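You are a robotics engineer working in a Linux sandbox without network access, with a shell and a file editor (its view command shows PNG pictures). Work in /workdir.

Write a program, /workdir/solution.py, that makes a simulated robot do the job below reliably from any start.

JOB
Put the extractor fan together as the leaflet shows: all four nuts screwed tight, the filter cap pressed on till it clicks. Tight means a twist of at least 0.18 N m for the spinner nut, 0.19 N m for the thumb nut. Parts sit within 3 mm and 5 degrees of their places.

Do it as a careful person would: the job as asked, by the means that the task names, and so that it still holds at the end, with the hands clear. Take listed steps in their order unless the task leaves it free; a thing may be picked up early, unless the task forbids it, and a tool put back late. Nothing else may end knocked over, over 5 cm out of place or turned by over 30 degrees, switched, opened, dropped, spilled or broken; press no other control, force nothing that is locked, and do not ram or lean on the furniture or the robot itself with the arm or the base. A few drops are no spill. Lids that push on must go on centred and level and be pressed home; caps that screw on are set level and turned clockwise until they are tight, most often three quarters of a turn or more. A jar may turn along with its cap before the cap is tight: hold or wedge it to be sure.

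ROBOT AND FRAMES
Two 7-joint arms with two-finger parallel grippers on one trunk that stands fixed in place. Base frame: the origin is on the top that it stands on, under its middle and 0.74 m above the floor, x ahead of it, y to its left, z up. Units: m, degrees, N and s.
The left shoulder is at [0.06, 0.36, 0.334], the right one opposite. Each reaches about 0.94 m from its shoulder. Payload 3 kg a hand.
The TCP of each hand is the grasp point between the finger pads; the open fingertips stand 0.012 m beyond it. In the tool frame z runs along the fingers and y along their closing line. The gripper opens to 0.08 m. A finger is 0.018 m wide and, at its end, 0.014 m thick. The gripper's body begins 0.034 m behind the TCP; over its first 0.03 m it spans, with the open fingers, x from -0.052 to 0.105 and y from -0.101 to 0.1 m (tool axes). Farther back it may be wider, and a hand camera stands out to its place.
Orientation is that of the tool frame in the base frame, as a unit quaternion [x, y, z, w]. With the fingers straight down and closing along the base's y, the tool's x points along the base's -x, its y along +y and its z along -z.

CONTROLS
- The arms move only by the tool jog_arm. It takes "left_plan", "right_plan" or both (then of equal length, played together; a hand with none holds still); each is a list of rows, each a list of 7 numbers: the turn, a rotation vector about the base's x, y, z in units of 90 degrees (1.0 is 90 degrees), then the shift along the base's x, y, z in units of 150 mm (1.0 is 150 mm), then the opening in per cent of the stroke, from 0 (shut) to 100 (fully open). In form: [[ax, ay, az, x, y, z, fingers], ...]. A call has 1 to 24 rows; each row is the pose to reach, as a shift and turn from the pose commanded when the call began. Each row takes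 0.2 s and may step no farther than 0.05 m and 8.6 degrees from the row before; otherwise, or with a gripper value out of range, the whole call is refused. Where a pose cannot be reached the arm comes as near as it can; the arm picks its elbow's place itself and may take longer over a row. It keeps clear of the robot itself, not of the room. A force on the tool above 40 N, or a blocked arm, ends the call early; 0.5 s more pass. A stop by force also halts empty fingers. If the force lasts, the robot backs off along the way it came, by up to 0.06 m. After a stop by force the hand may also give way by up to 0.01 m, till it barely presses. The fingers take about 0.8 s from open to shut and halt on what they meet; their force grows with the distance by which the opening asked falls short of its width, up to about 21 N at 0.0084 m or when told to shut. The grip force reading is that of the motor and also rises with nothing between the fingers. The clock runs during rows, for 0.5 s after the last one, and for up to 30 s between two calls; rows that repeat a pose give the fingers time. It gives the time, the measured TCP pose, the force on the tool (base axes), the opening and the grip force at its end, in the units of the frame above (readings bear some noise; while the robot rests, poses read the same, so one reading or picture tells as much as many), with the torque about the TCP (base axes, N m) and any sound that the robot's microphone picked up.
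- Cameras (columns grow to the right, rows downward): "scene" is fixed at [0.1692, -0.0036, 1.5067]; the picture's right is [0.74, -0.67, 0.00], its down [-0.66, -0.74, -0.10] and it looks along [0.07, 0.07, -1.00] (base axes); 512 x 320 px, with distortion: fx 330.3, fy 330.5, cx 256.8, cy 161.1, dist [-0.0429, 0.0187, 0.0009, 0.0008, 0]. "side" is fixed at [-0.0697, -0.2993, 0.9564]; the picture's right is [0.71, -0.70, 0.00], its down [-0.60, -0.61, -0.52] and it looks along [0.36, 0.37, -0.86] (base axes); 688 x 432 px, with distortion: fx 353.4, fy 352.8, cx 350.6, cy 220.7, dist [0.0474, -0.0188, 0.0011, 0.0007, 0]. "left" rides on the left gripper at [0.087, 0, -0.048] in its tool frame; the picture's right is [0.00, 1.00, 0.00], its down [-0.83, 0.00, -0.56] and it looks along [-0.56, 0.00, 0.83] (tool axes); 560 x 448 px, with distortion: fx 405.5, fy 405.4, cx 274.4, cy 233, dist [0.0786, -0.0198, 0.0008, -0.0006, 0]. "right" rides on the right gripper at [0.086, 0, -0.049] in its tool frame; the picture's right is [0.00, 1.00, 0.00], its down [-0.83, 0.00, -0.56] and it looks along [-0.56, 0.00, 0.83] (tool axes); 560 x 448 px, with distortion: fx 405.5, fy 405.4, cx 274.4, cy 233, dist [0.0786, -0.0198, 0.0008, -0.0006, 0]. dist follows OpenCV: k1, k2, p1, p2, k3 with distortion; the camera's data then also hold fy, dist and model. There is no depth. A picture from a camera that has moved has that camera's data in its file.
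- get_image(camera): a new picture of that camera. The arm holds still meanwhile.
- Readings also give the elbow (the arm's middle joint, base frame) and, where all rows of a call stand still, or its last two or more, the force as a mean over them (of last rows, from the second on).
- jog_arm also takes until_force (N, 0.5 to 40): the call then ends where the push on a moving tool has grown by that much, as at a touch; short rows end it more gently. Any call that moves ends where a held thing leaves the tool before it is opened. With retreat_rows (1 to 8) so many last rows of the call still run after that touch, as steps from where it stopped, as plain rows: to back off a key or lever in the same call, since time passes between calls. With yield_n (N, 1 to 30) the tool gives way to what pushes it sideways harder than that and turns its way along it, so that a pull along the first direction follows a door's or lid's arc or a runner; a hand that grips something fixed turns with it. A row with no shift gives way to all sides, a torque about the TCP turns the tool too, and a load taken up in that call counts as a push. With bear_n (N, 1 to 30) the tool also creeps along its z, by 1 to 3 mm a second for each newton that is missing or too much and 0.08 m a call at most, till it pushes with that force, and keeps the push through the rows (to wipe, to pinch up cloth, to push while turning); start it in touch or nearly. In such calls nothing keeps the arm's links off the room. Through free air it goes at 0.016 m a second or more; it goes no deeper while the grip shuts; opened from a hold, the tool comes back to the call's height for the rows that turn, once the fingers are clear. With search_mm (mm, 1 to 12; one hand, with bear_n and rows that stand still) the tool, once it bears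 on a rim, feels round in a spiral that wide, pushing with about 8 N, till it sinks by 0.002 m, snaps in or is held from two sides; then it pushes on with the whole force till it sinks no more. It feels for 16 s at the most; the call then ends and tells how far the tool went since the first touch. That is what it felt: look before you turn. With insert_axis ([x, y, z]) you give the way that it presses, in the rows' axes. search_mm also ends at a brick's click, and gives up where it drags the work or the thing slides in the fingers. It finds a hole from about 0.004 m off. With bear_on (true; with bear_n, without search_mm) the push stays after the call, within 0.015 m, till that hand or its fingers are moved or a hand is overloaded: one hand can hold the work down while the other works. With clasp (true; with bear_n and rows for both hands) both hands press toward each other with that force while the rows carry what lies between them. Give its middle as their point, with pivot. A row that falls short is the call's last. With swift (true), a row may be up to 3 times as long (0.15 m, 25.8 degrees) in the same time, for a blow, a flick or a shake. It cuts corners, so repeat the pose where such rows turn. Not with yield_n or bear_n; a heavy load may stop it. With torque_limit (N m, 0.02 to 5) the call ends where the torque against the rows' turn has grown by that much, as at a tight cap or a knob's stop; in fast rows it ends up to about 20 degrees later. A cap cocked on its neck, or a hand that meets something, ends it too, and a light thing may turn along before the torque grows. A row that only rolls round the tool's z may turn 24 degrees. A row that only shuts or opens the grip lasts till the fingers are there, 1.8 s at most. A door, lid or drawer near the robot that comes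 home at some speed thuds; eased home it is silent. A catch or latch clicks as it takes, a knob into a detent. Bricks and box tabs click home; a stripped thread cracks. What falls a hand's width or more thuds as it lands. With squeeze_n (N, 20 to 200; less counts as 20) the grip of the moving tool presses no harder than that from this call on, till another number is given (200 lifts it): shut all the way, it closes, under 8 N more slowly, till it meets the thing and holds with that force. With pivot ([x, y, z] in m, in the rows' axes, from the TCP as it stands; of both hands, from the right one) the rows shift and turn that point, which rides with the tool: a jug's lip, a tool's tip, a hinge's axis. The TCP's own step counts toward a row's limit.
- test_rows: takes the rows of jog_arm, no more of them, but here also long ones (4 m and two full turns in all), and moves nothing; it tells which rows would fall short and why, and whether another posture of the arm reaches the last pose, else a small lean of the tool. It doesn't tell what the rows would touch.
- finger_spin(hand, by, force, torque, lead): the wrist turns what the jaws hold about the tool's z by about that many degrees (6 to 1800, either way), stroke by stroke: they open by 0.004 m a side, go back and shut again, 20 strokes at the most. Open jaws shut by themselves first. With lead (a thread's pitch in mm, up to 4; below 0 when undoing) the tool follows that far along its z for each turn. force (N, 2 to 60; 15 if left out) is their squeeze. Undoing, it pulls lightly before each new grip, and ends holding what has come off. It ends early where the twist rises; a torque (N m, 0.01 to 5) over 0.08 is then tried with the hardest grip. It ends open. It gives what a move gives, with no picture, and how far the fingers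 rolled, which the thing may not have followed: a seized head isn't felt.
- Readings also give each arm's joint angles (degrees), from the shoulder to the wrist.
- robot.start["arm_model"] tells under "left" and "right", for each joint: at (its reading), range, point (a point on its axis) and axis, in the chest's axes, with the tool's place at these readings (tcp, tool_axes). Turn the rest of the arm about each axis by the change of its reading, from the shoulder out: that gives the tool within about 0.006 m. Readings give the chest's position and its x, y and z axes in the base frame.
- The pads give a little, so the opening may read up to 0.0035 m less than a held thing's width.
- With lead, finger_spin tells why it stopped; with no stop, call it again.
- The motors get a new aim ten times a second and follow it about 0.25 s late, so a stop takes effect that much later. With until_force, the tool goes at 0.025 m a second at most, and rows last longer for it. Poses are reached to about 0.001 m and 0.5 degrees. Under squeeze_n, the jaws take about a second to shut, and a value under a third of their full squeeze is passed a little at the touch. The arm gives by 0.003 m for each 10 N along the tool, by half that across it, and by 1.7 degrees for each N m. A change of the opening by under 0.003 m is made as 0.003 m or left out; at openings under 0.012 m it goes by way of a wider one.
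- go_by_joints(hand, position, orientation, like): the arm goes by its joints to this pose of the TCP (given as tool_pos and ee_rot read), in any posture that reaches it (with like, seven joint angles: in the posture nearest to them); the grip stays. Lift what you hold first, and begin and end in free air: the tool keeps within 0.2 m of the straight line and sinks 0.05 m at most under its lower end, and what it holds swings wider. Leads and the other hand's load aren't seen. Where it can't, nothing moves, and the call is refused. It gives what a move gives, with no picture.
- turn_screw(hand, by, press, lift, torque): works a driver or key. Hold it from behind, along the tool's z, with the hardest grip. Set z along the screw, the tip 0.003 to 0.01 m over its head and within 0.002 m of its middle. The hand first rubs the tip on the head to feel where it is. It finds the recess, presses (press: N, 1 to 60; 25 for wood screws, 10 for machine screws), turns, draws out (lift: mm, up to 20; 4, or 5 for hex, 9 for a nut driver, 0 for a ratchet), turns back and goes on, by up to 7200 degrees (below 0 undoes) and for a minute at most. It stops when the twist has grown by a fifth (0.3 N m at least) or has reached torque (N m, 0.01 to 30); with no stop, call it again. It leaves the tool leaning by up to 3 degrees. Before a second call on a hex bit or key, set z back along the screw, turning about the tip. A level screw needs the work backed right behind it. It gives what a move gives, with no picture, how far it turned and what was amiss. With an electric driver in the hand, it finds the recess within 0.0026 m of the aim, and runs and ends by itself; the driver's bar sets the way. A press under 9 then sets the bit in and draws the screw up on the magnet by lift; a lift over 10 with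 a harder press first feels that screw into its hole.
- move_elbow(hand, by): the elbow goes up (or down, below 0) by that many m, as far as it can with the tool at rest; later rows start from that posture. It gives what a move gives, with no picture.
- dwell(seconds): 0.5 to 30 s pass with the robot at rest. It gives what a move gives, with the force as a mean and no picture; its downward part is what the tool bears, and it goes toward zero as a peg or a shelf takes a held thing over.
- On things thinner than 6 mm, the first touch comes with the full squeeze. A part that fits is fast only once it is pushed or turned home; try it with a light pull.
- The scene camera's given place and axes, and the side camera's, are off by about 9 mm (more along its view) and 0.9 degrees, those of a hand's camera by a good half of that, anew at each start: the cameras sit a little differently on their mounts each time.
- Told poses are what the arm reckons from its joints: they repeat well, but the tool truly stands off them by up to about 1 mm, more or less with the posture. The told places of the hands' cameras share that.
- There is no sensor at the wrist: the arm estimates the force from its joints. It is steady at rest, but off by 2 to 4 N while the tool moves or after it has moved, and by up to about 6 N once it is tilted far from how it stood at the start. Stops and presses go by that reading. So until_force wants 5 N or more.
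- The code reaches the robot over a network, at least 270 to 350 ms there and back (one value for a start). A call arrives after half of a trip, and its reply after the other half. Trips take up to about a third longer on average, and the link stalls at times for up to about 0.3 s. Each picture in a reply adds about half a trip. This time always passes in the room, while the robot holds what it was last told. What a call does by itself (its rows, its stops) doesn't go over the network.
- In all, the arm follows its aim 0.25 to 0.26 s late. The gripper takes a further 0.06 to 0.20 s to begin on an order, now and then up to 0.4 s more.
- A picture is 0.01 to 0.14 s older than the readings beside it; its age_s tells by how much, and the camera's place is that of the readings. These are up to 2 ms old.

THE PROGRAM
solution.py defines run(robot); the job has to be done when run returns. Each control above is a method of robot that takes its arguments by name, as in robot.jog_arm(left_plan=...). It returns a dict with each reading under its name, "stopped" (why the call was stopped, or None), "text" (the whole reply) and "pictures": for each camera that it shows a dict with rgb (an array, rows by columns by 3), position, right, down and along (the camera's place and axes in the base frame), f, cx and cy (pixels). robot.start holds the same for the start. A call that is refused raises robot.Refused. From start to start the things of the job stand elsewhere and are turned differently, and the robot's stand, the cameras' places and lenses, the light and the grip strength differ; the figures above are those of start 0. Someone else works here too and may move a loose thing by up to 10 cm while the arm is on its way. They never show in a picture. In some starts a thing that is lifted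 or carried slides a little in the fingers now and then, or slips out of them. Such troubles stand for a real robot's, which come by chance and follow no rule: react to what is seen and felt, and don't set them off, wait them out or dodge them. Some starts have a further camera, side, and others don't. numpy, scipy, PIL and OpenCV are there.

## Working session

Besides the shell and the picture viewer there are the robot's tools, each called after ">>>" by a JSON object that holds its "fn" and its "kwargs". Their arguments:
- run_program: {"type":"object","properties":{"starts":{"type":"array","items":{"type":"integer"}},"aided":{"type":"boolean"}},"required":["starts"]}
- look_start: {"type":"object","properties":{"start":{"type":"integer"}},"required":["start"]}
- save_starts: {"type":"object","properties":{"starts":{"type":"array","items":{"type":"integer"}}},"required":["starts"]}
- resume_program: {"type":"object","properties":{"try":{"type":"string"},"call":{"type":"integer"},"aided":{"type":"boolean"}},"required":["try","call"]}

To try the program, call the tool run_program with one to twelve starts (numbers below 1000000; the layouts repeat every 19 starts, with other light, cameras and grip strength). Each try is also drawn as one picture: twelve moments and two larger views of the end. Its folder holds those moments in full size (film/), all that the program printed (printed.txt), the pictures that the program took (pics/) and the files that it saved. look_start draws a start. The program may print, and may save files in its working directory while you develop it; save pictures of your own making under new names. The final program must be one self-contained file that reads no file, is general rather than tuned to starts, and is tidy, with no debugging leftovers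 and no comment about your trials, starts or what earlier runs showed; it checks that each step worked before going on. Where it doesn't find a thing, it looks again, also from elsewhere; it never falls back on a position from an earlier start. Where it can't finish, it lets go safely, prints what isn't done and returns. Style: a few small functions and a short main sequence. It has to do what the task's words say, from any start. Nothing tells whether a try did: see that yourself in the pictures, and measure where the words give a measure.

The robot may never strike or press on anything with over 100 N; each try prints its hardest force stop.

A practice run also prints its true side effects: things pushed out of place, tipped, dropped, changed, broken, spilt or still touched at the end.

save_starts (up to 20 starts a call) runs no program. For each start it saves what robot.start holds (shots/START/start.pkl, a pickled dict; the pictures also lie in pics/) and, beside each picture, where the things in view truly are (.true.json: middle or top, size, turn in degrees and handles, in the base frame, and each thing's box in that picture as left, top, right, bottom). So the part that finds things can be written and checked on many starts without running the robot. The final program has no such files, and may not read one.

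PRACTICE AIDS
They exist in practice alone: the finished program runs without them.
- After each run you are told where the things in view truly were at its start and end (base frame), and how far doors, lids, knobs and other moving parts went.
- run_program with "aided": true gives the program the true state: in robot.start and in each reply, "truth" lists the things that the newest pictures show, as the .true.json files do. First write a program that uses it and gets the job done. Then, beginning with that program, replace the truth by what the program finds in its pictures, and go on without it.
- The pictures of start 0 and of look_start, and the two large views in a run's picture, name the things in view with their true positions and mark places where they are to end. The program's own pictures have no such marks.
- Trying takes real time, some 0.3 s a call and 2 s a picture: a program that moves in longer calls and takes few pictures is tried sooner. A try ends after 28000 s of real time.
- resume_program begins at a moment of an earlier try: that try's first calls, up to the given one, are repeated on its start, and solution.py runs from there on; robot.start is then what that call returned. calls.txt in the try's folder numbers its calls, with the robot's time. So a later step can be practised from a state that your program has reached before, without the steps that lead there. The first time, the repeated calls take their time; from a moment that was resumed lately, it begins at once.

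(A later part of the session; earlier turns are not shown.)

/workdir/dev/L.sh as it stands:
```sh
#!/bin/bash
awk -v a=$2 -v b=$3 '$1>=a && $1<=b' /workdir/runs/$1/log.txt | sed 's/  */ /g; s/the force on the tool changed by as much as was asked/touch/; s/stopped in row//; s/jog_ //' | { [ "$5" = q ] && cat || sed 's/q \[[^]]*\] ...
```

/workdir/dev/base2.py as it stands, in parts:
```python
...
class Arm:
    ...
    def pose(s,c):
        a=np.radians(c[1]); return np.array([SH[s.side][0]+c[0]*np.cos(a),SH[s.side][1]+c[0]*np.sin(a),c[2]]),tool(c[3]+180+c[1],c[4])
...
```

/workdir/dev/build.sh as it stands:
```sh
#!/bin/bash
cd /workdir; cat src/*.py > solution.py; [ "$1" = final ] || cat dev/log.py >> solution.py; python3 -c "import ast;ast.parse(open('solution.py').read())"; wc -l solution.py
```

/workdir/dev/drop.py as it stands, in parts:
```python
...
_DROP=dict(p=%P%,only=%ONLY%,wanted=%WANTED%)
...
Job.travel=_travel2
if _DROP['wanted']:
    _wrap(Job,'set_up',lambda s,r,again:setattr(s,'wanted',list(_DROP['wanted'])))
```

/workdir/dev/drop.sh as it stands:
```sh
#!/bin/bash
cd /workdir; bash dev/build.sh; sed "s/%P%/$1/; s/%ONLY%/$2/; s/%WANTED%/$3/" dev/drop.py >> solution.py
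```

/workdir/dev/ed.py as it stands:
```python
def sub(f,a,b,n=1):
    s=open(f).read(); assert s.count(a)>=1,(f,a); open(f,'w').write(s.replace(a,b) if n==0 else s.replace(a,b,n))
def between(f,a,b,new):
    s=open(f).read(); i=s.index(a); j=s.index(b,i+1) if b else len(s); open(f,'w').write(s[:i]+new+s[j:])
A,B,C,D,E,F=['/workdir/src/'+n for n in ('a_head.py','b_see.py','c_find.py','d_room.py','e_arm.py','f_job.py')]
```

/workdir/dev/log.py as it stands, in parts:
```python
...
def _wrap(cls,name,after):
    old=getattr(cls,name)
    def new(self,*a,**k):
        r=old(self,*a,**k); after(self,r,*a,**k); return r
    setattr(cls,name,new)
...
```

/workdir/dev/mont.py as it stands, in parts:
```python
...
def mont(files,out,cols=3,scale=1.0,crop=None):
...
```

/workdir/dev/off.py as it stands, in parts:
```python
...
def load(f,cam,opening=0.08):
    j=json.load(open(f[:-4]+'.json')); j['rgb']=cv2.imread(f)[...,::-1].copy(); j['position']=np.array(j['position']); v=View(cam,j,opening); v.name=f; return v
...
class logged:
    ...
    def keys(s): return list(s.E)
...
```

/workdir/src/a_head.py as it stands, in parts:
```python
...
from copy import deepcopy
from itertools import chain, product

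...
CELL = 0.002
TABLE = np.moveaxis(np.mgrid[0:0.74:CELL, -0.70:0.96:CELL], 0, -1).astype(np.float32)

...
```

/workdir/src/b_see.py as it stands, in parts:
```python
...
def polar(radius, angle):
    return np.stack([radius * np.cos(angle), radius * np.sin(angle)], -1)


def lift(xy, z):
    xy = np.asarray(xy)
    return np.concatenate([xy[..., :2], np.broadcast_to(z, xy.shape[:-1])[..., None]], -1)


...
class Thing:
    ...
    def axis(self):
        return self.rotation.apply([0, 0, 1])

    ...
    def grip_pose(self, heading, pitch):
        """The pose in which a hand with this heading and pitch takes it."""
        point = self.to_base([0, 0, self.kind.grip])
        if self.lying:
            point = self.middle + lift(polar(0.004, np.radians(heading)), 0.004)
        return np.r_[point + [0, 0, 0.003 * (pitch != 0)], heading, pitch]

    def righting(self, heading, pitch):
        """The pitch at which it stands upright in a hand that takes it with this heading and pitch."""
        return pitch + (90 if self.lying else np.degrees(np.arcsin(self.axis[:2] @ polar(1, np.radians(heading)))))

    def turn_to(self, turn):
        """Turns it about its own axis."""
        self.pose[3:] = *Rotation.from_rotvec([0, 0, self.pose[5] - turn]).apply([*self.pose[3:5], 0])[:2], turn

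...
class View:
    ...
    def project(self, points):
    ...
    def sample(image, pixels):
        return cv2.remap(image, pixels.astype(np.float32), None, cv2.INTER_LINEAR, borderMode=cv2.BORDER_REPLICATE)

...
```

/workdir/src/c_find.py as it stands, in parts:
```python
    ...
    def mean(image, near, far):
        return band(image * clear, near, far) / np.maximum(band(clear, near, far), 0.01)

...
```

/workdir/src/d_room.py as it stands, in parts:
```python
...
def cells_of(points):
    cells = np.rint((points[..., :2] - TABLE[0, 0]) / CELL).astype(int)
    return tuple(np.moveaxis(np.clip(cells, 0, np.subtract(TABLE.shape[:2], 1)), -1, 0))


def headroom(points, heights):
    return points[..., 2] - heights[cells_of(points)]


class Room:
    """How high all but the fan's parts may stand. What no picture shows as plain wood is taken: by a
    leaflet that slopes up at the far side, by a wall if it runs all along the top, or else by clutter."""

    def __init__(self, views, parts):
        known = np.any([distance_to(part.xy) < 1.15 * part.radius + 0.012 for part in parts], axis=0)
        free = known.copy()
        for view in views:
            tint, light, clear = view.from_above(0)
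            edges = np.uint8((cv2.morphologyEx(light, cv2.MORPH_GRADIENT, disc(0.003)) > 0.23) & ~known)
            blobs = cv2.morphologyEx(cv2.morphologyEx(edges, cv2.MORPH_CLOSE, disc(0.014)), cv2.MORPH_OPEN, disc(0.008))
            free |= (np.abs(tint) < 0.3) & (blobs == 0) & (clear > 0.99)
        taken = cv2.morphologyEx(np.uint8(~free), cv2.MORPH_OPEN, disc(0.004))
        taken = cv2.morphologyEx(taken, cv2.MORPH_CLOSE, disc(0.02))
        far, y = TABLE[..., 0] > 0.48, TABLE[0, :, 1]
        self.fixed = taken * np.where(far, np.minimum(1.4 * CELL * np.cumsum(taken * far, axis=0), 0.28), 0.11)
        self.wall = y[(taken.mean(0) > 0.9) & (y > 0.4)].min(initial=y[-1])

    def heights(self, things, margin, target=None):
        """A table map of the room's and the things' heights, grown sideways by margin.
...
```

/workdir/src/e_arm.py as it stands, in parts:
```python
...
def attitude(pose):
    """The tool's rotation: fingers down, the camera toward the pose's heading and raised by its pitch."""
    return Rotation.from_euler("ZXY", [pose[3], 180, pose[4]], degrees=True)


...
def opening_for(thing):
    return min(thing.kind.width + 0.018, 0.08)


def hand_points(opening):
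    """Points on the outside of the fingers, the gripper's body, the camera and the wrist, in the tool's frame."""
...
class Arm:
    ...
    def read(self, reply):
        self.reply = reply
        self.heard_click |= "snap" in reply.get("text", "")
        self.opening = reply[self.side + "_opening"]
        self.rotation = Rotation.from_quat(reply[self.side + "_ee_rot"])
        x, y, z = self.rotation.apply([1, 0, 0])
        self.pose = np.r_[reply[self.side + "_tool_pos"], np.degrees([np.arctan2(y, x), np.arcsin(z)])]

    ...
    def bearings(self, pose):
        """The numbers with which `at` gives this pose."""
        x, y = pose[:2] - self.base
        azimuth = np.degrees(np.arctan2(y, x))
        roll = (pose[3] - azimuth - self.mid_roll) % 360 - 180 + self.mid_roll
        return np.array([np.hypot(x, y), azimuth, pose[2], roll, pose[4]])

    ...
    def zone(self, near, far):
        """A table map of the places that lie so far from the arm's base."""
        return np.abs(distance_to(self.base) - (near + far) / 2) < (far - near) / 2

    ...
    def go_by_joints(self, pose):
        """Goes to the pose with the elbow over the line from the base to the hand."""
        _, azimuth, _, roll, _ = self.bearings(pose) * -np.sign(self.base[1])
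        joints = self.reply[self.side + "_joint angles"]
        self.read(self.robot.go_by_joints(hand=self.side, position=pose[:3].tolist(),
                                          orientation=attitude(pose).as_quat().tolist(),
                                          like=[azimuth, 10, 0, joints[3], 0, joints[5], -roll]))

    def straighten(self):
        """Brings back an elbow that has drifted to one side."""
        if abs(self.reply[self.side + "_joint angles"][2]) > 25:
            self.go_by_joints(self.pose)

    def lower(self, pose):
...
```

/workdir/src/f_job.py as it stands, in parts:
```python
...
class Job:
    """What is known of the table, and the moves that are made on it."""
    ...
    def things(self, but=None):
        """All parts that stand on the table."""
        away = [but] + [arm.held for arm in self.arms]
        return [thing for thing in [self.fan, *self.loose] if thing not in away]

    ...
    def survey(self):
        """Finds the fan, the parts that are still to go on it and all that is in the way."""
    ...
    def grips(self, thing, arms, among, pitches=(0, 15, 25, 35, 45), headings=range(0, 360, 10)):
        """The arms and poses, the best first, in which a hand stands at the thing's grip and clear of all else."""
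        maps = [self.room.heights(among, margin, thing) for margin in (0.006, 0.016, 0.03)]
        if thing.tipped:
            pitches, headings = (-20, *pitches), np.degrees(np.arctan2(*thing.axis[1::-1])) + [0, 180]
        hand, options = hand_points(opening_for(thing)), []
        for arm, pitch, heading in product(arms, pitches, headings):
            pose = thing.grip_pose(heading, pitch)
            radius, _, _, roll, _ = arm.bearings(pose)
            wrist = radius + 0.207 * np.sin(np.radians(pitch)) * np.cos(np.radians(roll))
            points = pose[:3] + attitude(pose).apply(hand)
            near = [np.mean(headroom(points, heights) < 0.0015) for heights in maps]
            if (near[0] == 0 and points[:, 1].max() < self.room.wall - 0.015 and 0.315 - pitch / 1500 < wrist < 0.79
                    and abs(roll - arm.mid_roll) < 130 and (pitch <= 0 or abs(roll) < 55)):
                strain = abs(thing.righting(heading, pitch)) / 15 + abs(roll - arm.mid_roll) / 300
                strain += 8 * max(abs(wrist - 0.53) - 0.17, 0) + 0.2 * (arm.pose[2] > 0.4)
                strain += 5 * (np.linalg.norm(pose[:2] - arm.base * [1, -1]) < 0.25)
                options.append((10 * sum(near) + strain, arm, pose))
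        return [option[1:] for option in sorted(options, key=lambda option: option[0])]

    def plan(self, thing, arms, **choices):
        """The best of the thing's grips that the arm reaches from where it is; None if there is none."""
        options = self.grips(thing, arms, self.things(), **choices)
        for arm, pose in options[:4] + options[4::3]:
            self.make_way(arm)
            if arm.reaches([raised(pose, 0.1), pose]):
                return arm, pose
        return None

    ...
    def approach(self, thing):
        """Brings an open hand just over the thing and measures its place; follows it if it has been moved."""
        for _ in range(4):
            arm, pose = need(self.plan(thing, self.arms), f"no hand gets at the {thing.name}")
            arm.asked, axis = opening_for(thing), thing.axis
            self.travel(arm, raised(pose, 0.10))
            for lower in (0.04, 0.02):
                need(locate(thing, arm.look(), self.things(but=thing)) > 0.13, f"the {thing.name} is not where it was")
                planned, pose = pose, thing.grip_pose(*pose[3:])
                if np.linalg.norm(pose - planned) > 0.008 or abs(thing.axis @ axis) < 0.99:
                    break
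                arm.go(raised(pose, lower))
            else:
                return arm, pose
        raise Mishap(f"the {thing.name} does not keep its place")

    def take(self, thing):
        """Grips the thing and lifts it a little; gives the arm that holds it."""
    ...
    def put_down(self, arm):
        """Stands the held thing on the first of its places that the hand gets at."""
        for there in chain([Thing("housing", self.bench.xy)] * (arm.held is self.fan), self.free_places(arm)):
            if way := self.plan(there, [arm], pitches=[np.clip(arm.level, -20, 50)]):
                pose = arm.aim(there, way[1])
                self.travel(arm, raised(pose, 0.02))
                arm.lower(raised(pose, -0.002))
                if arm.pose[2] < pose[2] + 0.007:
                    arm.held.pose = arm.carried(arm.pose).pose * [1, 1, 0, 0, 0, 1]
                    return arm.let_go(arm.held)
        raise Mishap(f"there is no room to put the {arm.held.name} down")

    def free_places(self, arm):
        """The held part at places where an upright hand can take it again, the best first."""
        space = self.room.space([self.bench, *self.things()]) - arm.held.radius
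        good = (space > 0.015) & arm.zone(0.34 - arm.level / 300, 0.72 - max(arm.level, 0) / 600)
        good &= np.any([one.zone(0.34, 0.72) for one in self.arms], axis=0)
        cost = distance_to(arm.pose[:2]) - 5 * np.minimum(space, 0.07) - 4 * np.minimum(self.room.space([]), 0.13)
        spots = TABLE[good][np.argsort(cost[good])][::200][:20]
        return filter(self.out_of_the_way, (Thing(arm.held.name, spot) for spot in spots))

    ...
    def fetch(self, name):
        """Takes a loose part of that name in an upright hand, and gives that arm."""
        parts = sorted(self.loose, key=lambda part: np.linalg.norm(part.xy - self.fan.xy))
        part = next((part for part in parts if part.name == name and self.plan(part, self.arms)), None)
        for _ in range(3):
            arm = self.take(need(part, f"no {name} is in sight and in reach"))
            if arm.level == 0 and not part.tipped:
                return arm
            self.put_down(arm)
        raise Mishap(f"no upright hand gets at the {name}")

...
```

```bash
cd /workdir; cat > /tmp/e.py <<'EOF'
exec(open('/workdir/dev/ed.py').read())
sub(A,"0:0.74:CELL","0:0.68:CELL")
sub(D,'''or else by clutter."""''','''or else by clutter.
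    A sill overhangs the top beyond the map's far edge."""''')
sub(D,"        self.wall = ","        self.fixed[-1] = 0.28\n        self.wall = ")
sub(F,"if arm.pose[2] < pose[2] + 0.007:","if arm.pose[2] < pose[2] + 0.013:")
sub(E,'''            self.go_by_joints(self.pose)
''','''            with suppress(self.robot.Refused):
                self.go_by_joints(self.pose)
''')
s=open('/workdir/dev/drop.py').read()
s=s[:s.index("if _DROP['wanted']")]+'''if _DROP['wanted']:
    def _reorder(s,r,again):
        for n in _DROP['wanted']: s.wanted.remove(n)
        s.wanted[:0]=_DROP['wanted']
    _wrap(Job,'set_up',_reorder)
    _wrap(Job,'fit',lambda s,r,again: len(s.wanted)<=11-len(_DROP['wanted']) and s.wanted.clear())
'''
open('/workdir/dev/drop.py','w').write(s)
EOF
python3 /tmp/e.py; bash dev/drop.sh 1 "[]" "['sleeve']*3+['grille','filter','cap']"; python3 -c "import solution"
```

```text
1102 solution.py
```

>>> {"fn": "run_program", "kwargs": {"starts": [61,62,65,66,69,70], "aided": true}}

```text
start 61: the program ran to its end; ended at 1071 s after 488 calls; force stops 0; side effects: none; picture: runs/024_start61/film.png
truly, at the start (base frame, m): fan housing middle [0.305, 0.242, 0.042], turned -165.0 degrees; impeller middle [0.19, 0.01, 0.013], turned 170.0 degrees; rubber sleeve middle [0.402, 0.497, 0.01], turned 110.0 degrees; rubber sleeve middle [0.257, 0.442, 0.01], turned -88.0 degrees; rubber sleeve middle [0.433, 0.394, 0.01], turned 95.0 degrees; fan grille middle [0.238, 0.662, 0.015], turned -24.0 degrees; grease filter middle [0.18, -0.195, 0.009], turned 138.0 degrees; spinner nut middle [0.382, -0.196, 0.01], turned 89.0 degrees; thumb nut middle [0.307, -0.06, 0.008], turned -88.0 degrees; thumb nut middle [0.373, -0.015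, 0.008], turned 42.0 degrees; thumb nut middle [0.314, -0.113, 0.008], turned 106.0 degrees; filter cap middle [0.52, 0.614, 0.009], turned -139.0 degrees; leaflet middle [0.6, 0.122, 0.133], turned -85.0 degrees
truly, at the end (base frame, m): fan housing middle [0.373, 0.049, 0.042], turned -176.0 degrees; impeller middle [0.19, 0.01, 0.013], turned 170.0 degrees; rubber sleeve middle [0.294, 0.087, 0.056], turned -28.0 degrees; rubber sleeve middle [0.38, -0.038, 0.056], turned -166.0 degrees; rubber sleeve middle [0.446, 0.099, 0.056], turned 75.0 degrees; fan grille middle [0.382, 0.055, 0.081], turned -56.0 degrees; grease filter middle [0.374, 0.05, 0.079], turned 173.0 degrees; spinner nut middle [0.382, -0.196, 0.01], turned 89.0 degrees; thumb nut middle [0.398, -0.117, 0.008], turned -109.0 degrees; thumb nut middle [0.148, 0.155, 0.008], turned 53.0 degrees; thumb nut middle [0.314, -0.113, 0.008], turned 106.0 degrees; filter cap middle [0.374, 0.049, 0.098], turned 111.0 degrees; leaflet middle [0.624, -0.445, 0.133], turned -90.0 degrees
Mishap: the sleeve slipped out of the fingers
Mishap: the sleeve slipped out of the fingers
Mishap: the sleeve slipped out of the fingers
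Mishap: the grille slipped out of the fingers
Mishap: the filter slipped out of the fingers
Mishap: the cap slipped out of the fingers
The fan is put together.

start 62: the program ran to its end; ended at 1119 s after 481 calls; force stops 0; side effects: none; picture: runs/024_start62/film.png
truly, at the start (base frame, m): fan housing middle [0.312, 0.417, 0.042], turned -87.0 degrees; impeller middle [0.173, 0.185, 0.013], turned 93.0 degrees; rubber sleeve middle [0.284, 0.174, 0.01], turned -16.0 degrees; rubber sleeve middle [0.525, 0.677, 0.01], turned -117.0 degrees; rubber sleeve middle [0.444, 0.358, 0.01], turned 45.0 degrees; fan grille middle [0.307, 0.656, 0.015], turned 151.0 degrees; grease filter middle [0.179, -0.042, 0.009], turned 72.0 degrees; spinner nut middle [0.496, -0.075, 0.01], turned 82.0 degrees; thumb nut middle [0.36, 0.09, 0.008], turned 12.0 degrees; thumb nut middle [0.463, -0.017, 0.008], turned 63.0 degrees; thumb nut middle [0.429, -0.142, 0.008], turned 54.0 degrees; filter cap middle [0.522, 0.588, 0.009], turned -115.0 degrees; leaflet middle [0.598, 0.282, 0.133], turned -88.0 degrees
truly, at the end (base frame, m): fan housing middle [0.359, 0.013, 0.042], turned -176.0 degrees; impeller middle [0.173, 0.185, 0.013], turned 93.0 degrees; rubber sleeve middle [0.364, -0.075, 0.056], turned -48.0 degrees; rubber sleeve middle [0.432, 0.062, 0.056], turned 104.0 degrees; rubber sleeve middle [0.279, 0.051, 0.056], turned 21.0 degrees; fan grille middle [0.35, 0.016, 0.081], turned 64.0 degrees; grease filter middle [0.358, 0.012, 0.079], turned 151.0 degrees; spinner nut middle [0.54, -0.033, 0.01], turned 82.0 degrees; thumb nut middle [0.393, 0.266, 0.008], turned 33.0 degrees; thumb nut middle [0.374, 0.197, 0.008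], turned 83.0 degrees; thumb nut middle [0.429, -0.142, 0.008], turned 54.0 degrees; filter cap middle [0.358, 0.012, 0.098], turned 164.0 degrees; amber soap bottle middle [0.36, -0.45, 0.052], turned -94.0 degrees; leaflet middle [0.624, -0.345, 0.133], turned -90.0 degrees
Mishap: the sleeve slipped out of the fingers
Mishap: the sleeve slipped out of the fingers
Mishap: the sleeve slipped out of the fingers
Mishap: the grille slipped out of the fingers
Mishap: the filter slipped out of the fingers
Mishap: the cap slipped out of the fingers
The fan is put together.

start 65: the program ran to its end; ended at 1044 s after 457 calls; force stops 0; side effects: none; picture: runs/024_start65/film.png
truly, at the start (base frame, m): fan housing middle [0.361, 0.308, 0.042], turned -94.0 degrees; impeller middle [0.147, 0.095, 0.013], turned -174.0 degrees; rubber sleeve middle [0.461, 0.621, 0.01], turned -90.0 degrees; rubber sleeve middle [0.505, 0.644, 0.01], turned 45.0 degrees; rubber sleeve middle [0.421, 0.451, 0.01], turned -17.0 degrees; fan grille middle [0.11, 0.639, 0.015], turned 151.0 degrees; grease filter middle [0.188, -0.116, 0.009], turned 99.0 degrees; spinner nut middle [0.181, 0.28, 0.01], turned 48.0 degrees; thumb nut middle [0.342, 0.02, 0.008], turned 91.0 degrees; thumb nut middle [0.345, 0.144, 0.008], turned -113.0 degrees; thumb nut middle [0.467, 0.045, 0.008], turned -109.0 degrees; filter cap middle [0.384, 0.637, 0.009], turned -97.0 degrees; leaflet middle [0.614, 0.246, 0.133], turned -90.0 degrees
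truly, at the end (base frame, m): fan housing middle [0.368, -0.018, 0.042], turned -114.0 degrees; impeller middle [0.147, 0.095, 0.013], turned -174.0 degrees; rubber sleeve middle [0.297, -0.071, 0.056], turned 179.0 degrees; rubber sleeve middle [0.358, 0.069, 0.056], turned 2.0 degrees; rubber sleeve middle [0.449, -0.054, 0.056], turned 15.0 degrees; fan grille middle [0.367, -0.01, 0.081], turned 6.0 degrees; grease filter middle [0.368, -0.019, 0.079], turned 118.0 degrees; spinner nut middle [0.181, 0.28, 0.01], turned 48.0 degrees; thumb nut middle [0.278, 0.116, 0.008], turned 90.0 degrees; thumb nut middle [0.345, 0.144, 0.008], turned -113.0 degrees; thumb nut middle [0.432, 0.148, 0.008], turned -109.0 degrees; filter cap middle [0.368, -0.019, 0.098], turned 167.0 degrees; amber soap bottle middle [0.36, -0.45, 0.052], turned -94.0 degrees; leaflet middle [0.624, -0.345, 0.133], turned -90.0 degrees
Mishap: the sleeve slipped out of the fingers
Mishap: the sleeve slipped out of the fingers
Mishap: the sleeve slipped out of the fingers
Mishap: the grille slipped out of the fingers
Mishap: the filter slipped out of the fingers
Mishap: the cap slipped out of the fingers
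The fan is put together.

start 66: the program ran to its end; ended at 957 s after 352 calls; force stops 0; side effects: none; picture: runs/024_start66/film.png
truly, at the start (base frame, m): fan housing middle [0.288, 0.33, 0.042], turned 3.0 degrees; impeller middle [0.175, 0.108, 0.013], turned 10.0 degrees; rubber sleeve middle [0.396, 0.121, 0.01], turned 127.0 degrees; rubber sleeve middle [0.438, 0.285, 0.01], turned 77.0 degrees; rubber sleeve middle [0.437, 0.186, 0.01], turned -138.0 degrees; fan grille middle [0.303, 0.648, 0.015], turned -169.0 degrees; grease filter middle [0.327, -0.189, 0.009], turned 159.0 degrees; spinner nut middle [0.463, 0.112, 0.01], turned -59.0 degrees; thumb nut middle [0.434, -0.007, 0.008], turned 74.0 degrees; thumb nut middle [0.307, 0.123, 0.008], turned 13.0 degrees; thumb nut middle [0.305, 0.04, 0.008], turned 28.0 degrees; filter cap middle [0.472, 0.58, 0.009], turned -97.0 degrees; leaflet middle [0.614, 0.243, 0.133], turned -93.0 degrees
truly, at the end (base frame, m): fan housing middle [0.426, -0.103, 0.042], turned -77.0 degrees; impeller middle [0.175, 0.108, 0.013], turned 10.0 degrees; rubber sleeve middle [0.415, 0.031, 0.009], turned -97.0 degrees; rubber sleeve middle [0.438, 0.285, 0.01], turned 77.0 degrees; rubber sleeve middle [0.437, 0.186, 0.01], turned -138.0 degrees; fan grille middle [0.303, 0.648, 0.015], turned -169.0 degrees; grease filter middle [0.198, -0.187, 0.009], turned 149.0 degrees; spinner nut middle [0.463, 0.112, 0.01], turned -59.0 degrees; thumb nut middle [0.252, -0.037, 0.008], turned 85.0 degrees; thumb nut middle [0.307, 0.123, 0.008], turned 13.0 degrees; thumb nut middle [0.305, 0.04, 0.008], turned 28.0 degrees; filter cap middle [0.472, 0.58, 0.009], turned -97.0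 degrees; leaflet middle [0.624, -0.445, 0.133], turned -90.0 degrees
Mishap: the thumb nut slipped out of the fingers
Mishap: the sleeve slipped out of the fingers
Mishap: no hand gets at the sleeve
Mishap: no hand gets at the sleeve
Mishap: no hand gets at the sleeve
Mishap: no hand gets at the sleeve
Mishap: no hand gets at the sleeve
Mishap: no hand gets at the sleeve
Mishap: no hand gets at the sleeve
Giving up. Not done: sleeve, sleeve, sleeve, grille, filter, cap, impeller, spinner nut, thumb nut, thumb nut, thumb nut

start 69: the program ran to its end; ended at 1170 s after 523 calls; force stops 0; side effects: none; picture: runs/024_start69/film.png
truly, at the start (base frame, m): fan housing middle [0.293, 0.339, 0.042], turned -93.0 degrees; impeller middle [0.123, 0.117, 0.013], turned -176.0 degrees; rubber sleeve middle [0.473, 0.319, 0.01], turned -54.0 degrees; rubber sleeve middle [0.299, 0.186, 0.01], turned -3.0 degrees; rubber sleeve middle [0.447, 0.513, 0.01], turned 104.0 degrees; fan grille middle [0.226, 0.615, 0.015], turned 53.0 degrees; grease filter middle [0.181, -0.096, 0.009], turned 20.0 degrees; spinner nut middle [0.46, -0.106, 0.01], turned -14.0 degrees; thumb nut middle [0.421, 0.175, 0.008], turned 164.0 degrees; thumb nut middle [0.286, 0.076, 0.008], turned 169.0 degrees; thumb nut middle [0.472, 0.021, 0.008], turned 172.0 degrees; filter cap middle [0.456, 0.635, 0.009], turned -116.0 degrees; leaflet middle [0.618, 0.169, 0.133], turned -90.0 degrees
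truly, at the end (base frame, m): fan housing middle [0.431, -0.138, 0.042], turned -172.0 degrees; impeller middle [0.123, 0.117, 0.013], turned -176.0 degrees; rubber sleeve middle [0.35, -0.105, 0.056], turned 167.0 degrees; rubber sleeve middle [0.444, -0.225, 0.056], turned -35.0 degrees; rubber sleeve middle [0.501, -0.083, 0.056], turned 17.0 degrees; fan grille middle [0.438, -0.131, 0.081], turned -52.0 degrees; grease filter middle [0.431, -0.137, 0.079], turned 56.0 degrees; spinner nut middle [0.305, -0.013, 0.01], turned -15.0 degrees; thumb nut middle [0.421, 0.175, 0.008], turned 164.0 degrees; thumb nut middle [0.286, 0.076, 0.008], turned 169.0 degrees; thumb nut middle [0.392, 0.042, 0.008], turned 92.0 degrees; filter cap middle [0.431, -0.137, 0.098], turned -107.0 degrees; leaflet middle [0.624, -0.445, 0.133], turned -90.0 degrees
Mishap: the sleeve slipped out of the fingers
Mishap: the sleeve slipped out of the fingers
Mishap: the sleeve slipped out of the fingers
Mishap: the grille slipped out of the fingers
Mishap: the grille slipped out of the fingers
Mishap: the filter slipped out of the fingers
Mishap: the cap slipped out of the fingers
The fan is put together.

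start 70: the program ran to its end; ended at 2377 s after 993 calls; force stops 0; side effects: none; picture: runs/024_start70/film.png
truly, at the start (base frame, m): fan housing middle [0.262, 0.315, 0.042], turned -20.0 degrees; impeller middle [0.173, 0.05, 0.013], turned 131.0 degrees; rubber sleeve middle [0.409, 0.537, 0.01], turned -71.0 degrees; rubber sleeve middle [0.496, 0.195, 0.01], turned -25.0 degrees; rubber sleeve middle [0.37, 0.648, 0.01], turned 178.0 degrees; fan grille middle [0.148, 0.595, 0.015], turned 46.0 degrees; grease filter middle [0.149, -0.226, 0.009], turned -91.0 degrees; spinner nut middle [0.467, -0.132, 0.01], turned 127.0 degrees; thumb nut middle [0.433, 0.209, 0.008], turned -84.0 degrees; thumb nut middle [0.458, -0.039, 0.008], turned 20.0 degrees; thumb nut middle [0.449, 0.131, 0.008], turned 78.0 degrees; filter cap middle [0.459, 0.317, 0.009], turned -67.0 degrees; leaflet middle [0.626, 0.188, 0.133], turned -91.0 degrees; pot brush middle [0.335, -0.355, 0.041], turned -180.0 degrees; leaflet middle [0.624, -0.445, 0.133], turned -90.0 degrees
truly, at the end (base frame, m): fan housing middle [0.362, -0.006, 0.042], turned -90.0 degrees; impeller middle [0.173, 0.05, 0.013], turned 131.0 degrees; rubber sleeve middle [0.318, 0.07, 0.056], turned -107.0 degrees; rubber sleeve middle [0.319, -0.082, 0.056], turned -165.0 degrees; rubber sleeve middle [0.45, -0.005, 0.056], turned 135.0 degrees; fan grille middle [0.372, -0.006, 0.081], turned -90.0 degrees; grease filter middle [0.363, -0.006, 0.079], turned -102.0 degrees; spinner nut middle [0.467, -0.132, 0.01], turned 127.0 degrees; thumb nut middle [0.433, 0.209, 0.008], turned -84.0 degrees; thumb nut middle [0.39, -0.19, 0.008], turned 40.0 degrees; thumb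 nut middle [0.449, 0.131, 0.008], turned 78.0 degrees; filter cap middle [0.201, -0.116, 0.009], turned 71.0 degrees; leaflet middle [0.624, -0.445, 0.133], turned -90.0 degrees
Mishap: the thumb nut slipped out of the fingers
Mishap: the sleeve slipped out of the fingers
Mishap: the sleeve slipped out of the fingers
Mishap: the sleeve slipped out of the fingers
Mishap: the grille slipped out of the fingers
Mishap: the filter slipped out of the fingers
Mishap: no upright hand gets at the filter
Mishap: the cap slipped out of the fingers
Mishap: the cap does not go on
Mishap: the cap does not go on
Mishap: the cap does not go on
Mishap: the cap does not go on
Mishap: no upright hand gets at the cap
Mishap: the cap does not go on
Mishap: the cap does not go on
Giving up. Not done: cap, impeller, spinner nut, thumb nut, thumb nut, thumb nut
```

```bash
cd /workdir; f(){ grep -E 'MISHAP|SURVEY|LOC|PLAN|INDUCED|INSPECT|test|HELD' runs/024_start$1/log.txt | awk -v a=$2 -v b=$3 '$1>=a&&$1<=b' | sed 's/wall.*//; s/  */ /g' | cut -c1-200; }; grep -n 'MISHAP' runs/024_start{66,70}/log.txt | cut -d: -f3- | cut -c1-70 | head -20; f 66 150 185; grep -c 'LOC sleeve.* 1.57' runs/024_*/log.txt
```

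```text
  80  196.5 MISHAP the thumb nut slipped out of the fingers
 147  351.4 MISHAP the sleeve slipped out of the fingers
 176  430.8 MISHAP no hand gets at the sleeve
 205  520.3 MISHAP no hand gets at the sleeve
 234  606.4 MISHAP no hand gets at the sleeve
 263  691.8 MISHAP no hand gets at the sleeve
 292  777.6 MISHAP no hand gets at the sleeve
 321  864.5 MISHAP no hand gets at the sleeve
 350  948.6 MISHAP no hand gets at the sleeve
 350  948.6 MISHAP too many mishaps in one step
  64  162.9 MISHAP the thumb nut slipped out of the fingers
 128  305.5 MISHAP the sleeve slipped out of the fingers
 186  430.8 MISHAP the sleeve slipped out of the fingers
 246  563.6 MISHAP the sleeve slipped out of the fingers
 324  729.2 MISHAP the grille slipped out of the fingers
 398  894.8 MISHAP the filter slipped out of the fingers
 468 1031.7 MISHAP no upright hand gets at the filter
 524 1145.6 MISHAP the cap slipped out of the fingers
 568 1286.7 MISHAP the cap does not go on
 621 1448.1 MISHAP the cap does not go on
 166 384.5 SURVEY [('housing', [0.427, -0.103]), ('grille', [0.3, 0.658]), ('filter', [0.198, -0.187]), ('impeller', [0.174, 0.107]), ('sleeve', [0.437, 0.286]), ('cap', [0.471, 0.581]), ('sleeve', [0
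 167 384.5 PLAN sleeve ('right', array([ 0.382, 26.996, 0.065, 33.004, 0. ]))
 169 415.1 LOC housing [ 0.427 -0.1024 -1.8747] sup 0.48 n 1166 err [1. 0.6] dz 0.5 tilt 0 yaw -0.4
 170 415.1 LOC housing [ 0.4269 -0.1025 -1.8734] sup 0.45 n 1219 err [0.9 0.5] dz 0.5 tilt 0 yaw -0.3
 170 415.1 INSPECT sleeve None 0.05 err [ -14.3 -217.5] dz -47.0 tilt 90
 172 422.3 PLAN sleeve ('left', array([ 0.484, -42.992, 0.019, -57.008, 0. ]))
 173 422.3 PLAN sleeve ('left', array([ 0.484, -42.992, 0.019, -57.008, 0. ]))
 176 430.8 LOC sleeve [ 0.405 0.0329 0.0089 1.5708 -0. 1.4501] sup 0.69 n 84 err [-10. 1.9] dz -9.9 tilt 90
 176 430.8 PLAN sleeve None
 176 430.8 MISHAP no hand gets at the sleeve
runs/024_start61/log.txt:0
runs/024_start62/log.txt:0
runs/024_start65/log.txt:0
runs/024_start66/log.txt:7
runs/024_start69/log.txt:0
runs/024_start70/log.txt:3
```

```bash
cd /workdir; f(){ grep -E 'MISHAP|LOC|PLAN|INDUCED|INSPECT|test|HELD|until' runs/024_start$1/log.txt | awk -v a=$2 -v b=$3 '$1>=a&&$1<=b' | sed 's/wall.*//; s/  */ /g; s/q \[[^]]*\]//; s/the force on.*asked/touch/' | cut -c1-170; }; grep -n 'LOC sleeve.* 1.57' runs/024_start70/log.txt | cut -c1-150; f 70 270 300 | head -30; echo; f 70 425 470 | grep LOC; f 70 548 570
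```

```text
240: 275  639.6 LOC sleeve [ 0.3625  0.5624  0.0089  1.5708 -0.      0.4461] sup 0.74 n 109  err [-4.5 10.4] dz -9.9 tilt 90
243: 278  643.7 LOC sleeve [ 0.3627  0.5621  0.0089  1.5708 -0.      0.4457] sup 0.87 n 119  err [-4.3 10.1] dz -9.9 tilt 90
245: 280  645.4 LOC sleeve [ 0.3628  0.5623  0.0089  1.5708 -0.      0.4464] sup 0.82 n 153  err [-4.2 10.3] dz -9.9 tilt 90
 270 627.3 LOC housing [ 0.3623 -0.005 -2.0851] sup 0.58 n 977 err [0.3 1. ] dz 0.5 tilt 0 yaw 0.5
 270 627.3 INSPECT sleeve None 0.14 err [132.3 -74.2] dz -0.0 tilt 0
 272 634.7 PLAN sleeve ('left', array([ 0.363, 31.733, 0.019, -51.733, 0. ]))
 273 634.7 PLAN sleeve ('left', array([ 0.363, 31.733, 0.019, -51.733, 0. ]))
 275 639.6 LOC sleeve [ 0.3625 0.5624 0.0089 1.5708 -0. 0.4461] sup 0.74 n 109 err [-4.5 10.4] dz -9.9 tilt 90
 276 639.6 PLAN sleeve ('left', array([ 0.363, 32.849, 0.016, -97.292, -20. ]))
 278 643.7 LOC sleeve [ 0.3627 0.5621 0.0089 1.5708 -0. 0.4457] sup 0.87 n 119 err [-4.3 10.1] dz -9.9 tilt 90
 280 645.4 LOC sleeve [ 0.3628 0.5623 0.0089 1.5708 -0. 0.4464] sup 0.82 n 153 err [-4.2 10.3] dz -9.9 tilt 90
 282 650.4 l jog_ {'until_force': 8} [0.3643 0.5567 0.0157] w 0.0348 F [-0.4, -0.8, -0.1]  
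 285 653.2 PLAN sleeve ('left', array([ 0.362, 32.811, 0.022, -42.811, 50. ]))
 287 661.3 l jog_ {'until_force': 8} [0.3667 0.5554 0.0195] w 0.0147 F [0.4, -0.4, 2.9]  ['stopped in row 14 (left hand): touch']
 291 666.5 PLAN sleeve ('left', array([ 0.362, 32.689, 0.019, -42.689, 0. ]))
 293 670.0 LOC sleeve [0.3657 0.5559 1.3947] sup 0.87 n 114 err [-0.3 -0.1] dz -0.0 tilt 0
 295 671.7 LOC sleeve [0.3655 0.556 1.3947] sup 0.87 n 159 err [-0.5 0. ] dz 0.0 tilt 0
 297 676.5 l jog_ {'until_force': 8} [0.3662 0.5566 0.0197] w 0.0348 F [-0.4, -1.5, -0.6]  
 300 679.4 PLAN sleeve ('left', array([ 0.534, -43.015, 0.065, -46.985, 0. ]))

 428 969.0 LOC filter [ 0.1508 -0.2248 -0. ] sup 0.79 n 426 err [0.8 1.2] dz 0.5 tilt 0
 430 970.8 LOC filter [ 0.1506 -0.2249 -0. ] sup 0.74 n 399 err [0.6 1.1] dz 0.5 tilt 0
 442 990.3 LOC filter [ 0.1847 -0.1903 -0.1904] sup 0.75 n 516 err [0.7 1.7] dz 0.5 tilt 0
 444 992.0 LOC filter [ 0.1847 -0.1902 -0.1904] sup 0.69 n 532 err [0.7 1.8] dz 0.5 tilt 0
 457 1013.1 LOC filter [ 0.191 -0.1777 -0.1904] sup 0.77 n 582 err [1. 1.3] dz 0.5 tilt 0
 459 1014.9 LOC filter [ 0.1908 -0.1779 -0.1904] sup 0.63 n 554 err [0.8 1.1] dz 0.5 tilt 0
 548 1203.1 LOC housing [ 0.362 -0.0056 -2.0838] sup 0.55 n 1589 err [-0. 0.4] dz 0.5 tilt 0 yaw 0.6
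 548 1203.1 INSPECT cap None 0.14 err [ -35. -176.6] dz -88.5 tilt 180
 549 1203.1 PLAN cap ('left', array([ 0.386, -29.009, 0.015, -60.991, 0. ]))
 550 1203.1 PLAN cap ('left', array([ 0.386, -29.009, 0.015, -60.991, 0. ]))
 552 1208.0 LOC cap [ 0.3967 0.1693 -0. ] sup 0.46 n 176 err [-0.3 -1.7] dz 0.5 tilt 180
 554 1211.3 LOC cap [0.3963 0.1685 0. ] sup 0.39 n 243 err [-0.7 -2.5] dz 0.5 tilt 180
 556 1218.1 l jog_ {'until_force': 8} [0.3961 0.1678 0.0157] w 0.0666 F [-1.1, -0.4, 1.7]  
 559 1221.5 PLAN cap ('left', array([ 0.474, -50.446, 0.104, -49.554, 0. ]))
 561 1226.3 HELD cap err [-0.8 -2.4] dz -0.0 tilt 180
 561 1226.3 LOC housing [ 0.3618 -0.0057 -2.0838] sup 0.63 n 1439 err [-0.2 0.3] dz 0.5 tilt 0 yaw 0.6
 563 1230.7 l jog_ {'until_force': 8} [ 0.3619 -0.0065 0.1117] w 0.0492 F [-0.3, -1.7, 3.3]  ['stopped in row 10 (left hand): touch']
 565 1250.1 l jog_ {'until_force': 8} [ 0.3611 -0.0055 0.1114] w 0.0492 F [1.2, -1.1, 1.0]  ['stopped in row 6 (left hand): touch']
 567 1269.5 l jog_ {'until_force': 8} [ 0.3583 -0.0045 0.1116] w 0.0492 F [0.5, 0.0, 3.6]  ['stopped in row 6 (left hand): touch']
 568 1286.7 MISHAP the cap does not go on
 570 1288.0 PLAN cap ('left', array([ 0.498, -73.675, 0.015, -46.325, 0. ]))
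```

```bash
cd /workdir; cat > /tmp/e.py <<'EOF'
exec(open('/workdir/dev/ed.py').read())
between(B,"    def righting(","    def turn_to(",'''    def righting(self, heading, pitch):
        """The pitch at which it stands most upright in a hand that takes it with this heading and pitch."""
        lean = np.degrees(np.arcsin(0.9999 * self.axis[:2] @ polar(1, np.radians(heading))))
        return pitch + (abs(lean) if self.lying else lean)

''')
between(F,"        if thing.tipped:\n            pitches","    def plan(",'''        lean = np.degrees(np.arctan2(thing.axis[1], thing.axis[0]))
        if thing.tipped:
            pitches, headings = (-20, *pitches), lean + np.arange(4) * 90
        hand, options = hand_points(opening_for(thing)), []
        for arm, pitch, heading in product(arms, pitches, headings):
            pose = thing.grip_pose(heading, pitch)
            roll, points = arm.bearings(pose)[3], pose[:3] + attitude(pose).apply(hand)
            wrist = arm.bearings(pose - [*attitude(pose).apply([0, 0, 0.207]), 0, 0])[0]
            near = [np.mean(headroom(points, heights) < 0.0015) for heights in maps]
            if (near[0] == 0 and points[:, 1].max() < self.room.wall - 0.015 and 0.315 - pitch / 1500 < wrist < 0.79
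                    and abs(roll - arm.mid_roll) < 130):
                strain = (abs(thing.righting(heading, pitch)) / 15 + abs(roll - arm.mid_roll) / 300
                          + 8 * max(abs(wrist - 0.53) - 0.17, 0) + 0.2 * (arm.pose[2] > 0.4))
                awkward = [pitch > 0 and abs(roll) > 55, np.linalg.norm(pose[:2] - arm.base * [1, -1]) < 0.25,
                           thing.tipped and abs(np.sin(np.radians(heading - lean))) > 0.5]
                options.append((10 * sum(near) + strain + 10 * sum(awkward), arm, pose))
        return [option[1:] for option in sorted(options, key=lambda option: option[0])]

''')
sub(F,'''        good &= np.any([one.zone(0.34, 0.72) for one in self.arms], axis=0)
''','''        good &= np.any([one.zone(0.34, 0.72) & ~other.zone(0, 0.26) for one, other in permutations(self.arms)], axis=0)
''')
sub(A,"chain, product","chain, permutations, product")
sub(F,'''        for _ in range(3):
            arm = self.take(''','''        for _ in range(4):
            arm = self.take(''')
EOF
python3 /tmp/e.py
cat > /tmp/q.py <<'EOF'
exec(open('/workdir/dev/off.py').read())
class Rb: start=pickle.load(open('/workdir/shots/0/start.pkl','rb'))
V=logged('runs/024_start66'); K=[k for k in V.keys() if 147<k<=166]; views=[V[k] for k in K]
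job=Job(Rb); job.look_round=lambda:views; job.calibrate_cameras=lambda v:None; job.survey()
th=min(job.loose,key=lambda t:np.linalg.norm(t.xy-[.415,.031])); th.pose=np.array([ 0.405,0.0329,0.0089,1.5708,0,1.4501])
for a,p in job.grips(th,job.arms,job.things()): print(a.side,a.bearings(p),th.righting(*p[3:]))
ims=[logged('runs/024_start70')[n].shot['rgb'][...,::-1] for n in (552,554,561)]
mont(ims,'tmp/a.png',3)
EOF
python3 /tmp/q.py; bash dev/L.sh 024_start70 520 524 150
```

```text
 520 1137.5 . l [0.4588 0.318 0.0153] w 0.0489 F [0.6, -1.0, 0.8]  
 521 1138.9 . l [0.4591 0.3181 0.0399] w 0.0489 F [1.1, 0.5, -0.2]  
 522 1138.9 PLAN cap ('left', array([ 0.474, -50.457, 0.104, -49.543, 0. ]))
 522 1138.9 INDUCED drop ('cap', 6)
 523 1143.9 . l [0.3757 0.0475 0.1365] w 0.0609 F [-0.6, 1.4, 0.4]  
 524 1145.6 . l [0.3758 0.048 0.1363] w 0.0 F [-0.6, 1.4, 0.3]  
 524 1145.6 MISHAP the cap slipped out of the fingers
```

View /workdir/tmp/a.png

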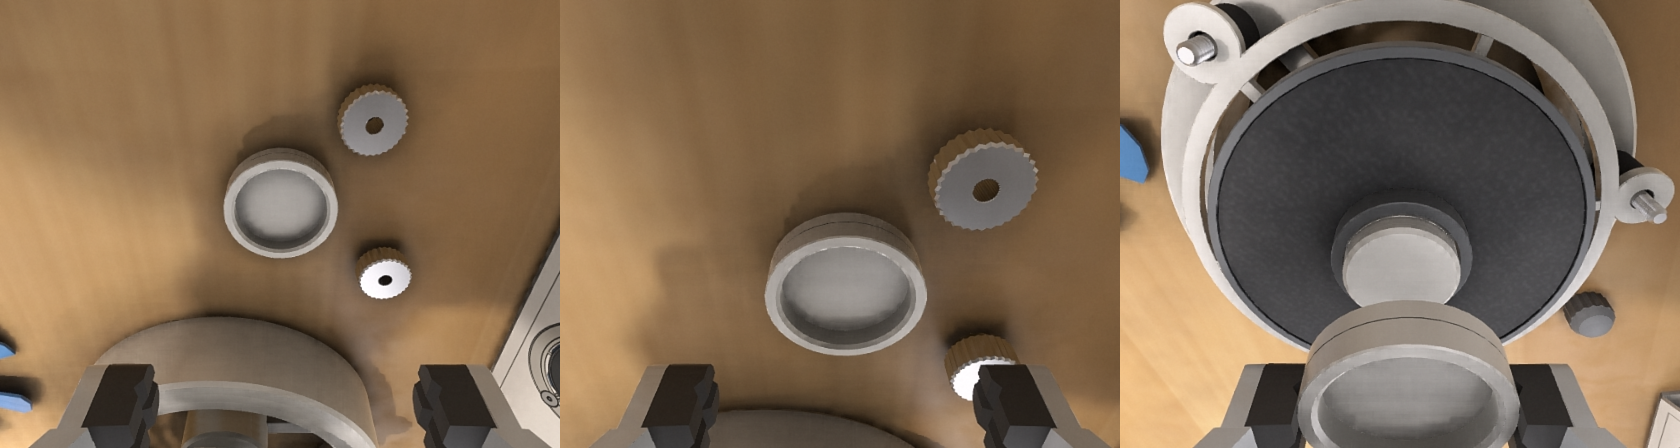

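```bash
cd /workdir; cat >> /tmp/q.py <<'EOF'
H=job.room.heights(job.things(),0.006,th); im=cv2.cvtColor(np.uint8(np.clip(H/0.12,0,1)*255),cv2.COLOR_GRAY2BGR)
cv2.circle(im,tuple(int(c) for c in cells_of(th.middle)[::-1]),3,(0,0,255),-1)
v=views[5]; px=v.project(lift(TABLE,0)); top=v.sample(np.ascontiguousarray(v.shot['rgb'][...,::-1]),px)
cv2.imwrite('tmp/a.png',cv2.resize(np.vstack([im[::-1,::-1],top[::-1,::-1]]),None,fx=1.5,fy=1.5))
for h in (83,173,263,353):
  for p in (-20,0,15,25,35):
    pose=th.grip_pose(h-90,p); pts=pose[:3]+attitude(pose).apply(hand_points(opening_for(th))); r=headroom(pts,H); print(h-90,p,r.min().round(4),pts[r.argmin()].round(3),end=' | ')
  print()
EOF
python3 /tmp/q.py
```

```text
-7 -20 -0.0445 [ 0.419 -0.001  0.002] | -7 0 -0.0451 [ 0.424 -0.001  0.001] | -7 15 -0.044 [0.41  0.001 0.002] | -7 25 -0.0501 [ 0.365 -0.029  0.032] | -7 35 -0.0583 [ 0.362 -0.04   0.024] | 
83 -20 0.0005 [0.456 0.121 0.019] | 83 0 0.0009 [0.417 0.    0.047] | 83 15 -0.0063 [ 0.392 -0.004  0.04 ] | 83 25 -0.0337 [ 0.365 -0.031  0.048] | 83 35 -0.0468 [ 0.364 -0.036  0.035] | 
173 -20 -0.0461 [ 0.357 -0.04   0.036] | 173 0 -0.0451 [ 0.416 -0.     0.001] | 173 15 -0.044 [0.413 0.    0.002] | 173 25 -0.0448 [0.41  0.001 0.001] | 173 35 -0.0451 [0.408 0.001 0.001] | 
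263 -20 -0.0543 [ 0.376 -0.035  0.028] | 263 0 -0.0351 [ 0.376 -0.039  0.047] | 263 15 -0.0118 [ 0.376 -0.039  0.07 ] | 263 25 0.0012 [0.436 0.028 0.001] | 263 35 -0.0015 [0.522 0.063 0.024] | 
```

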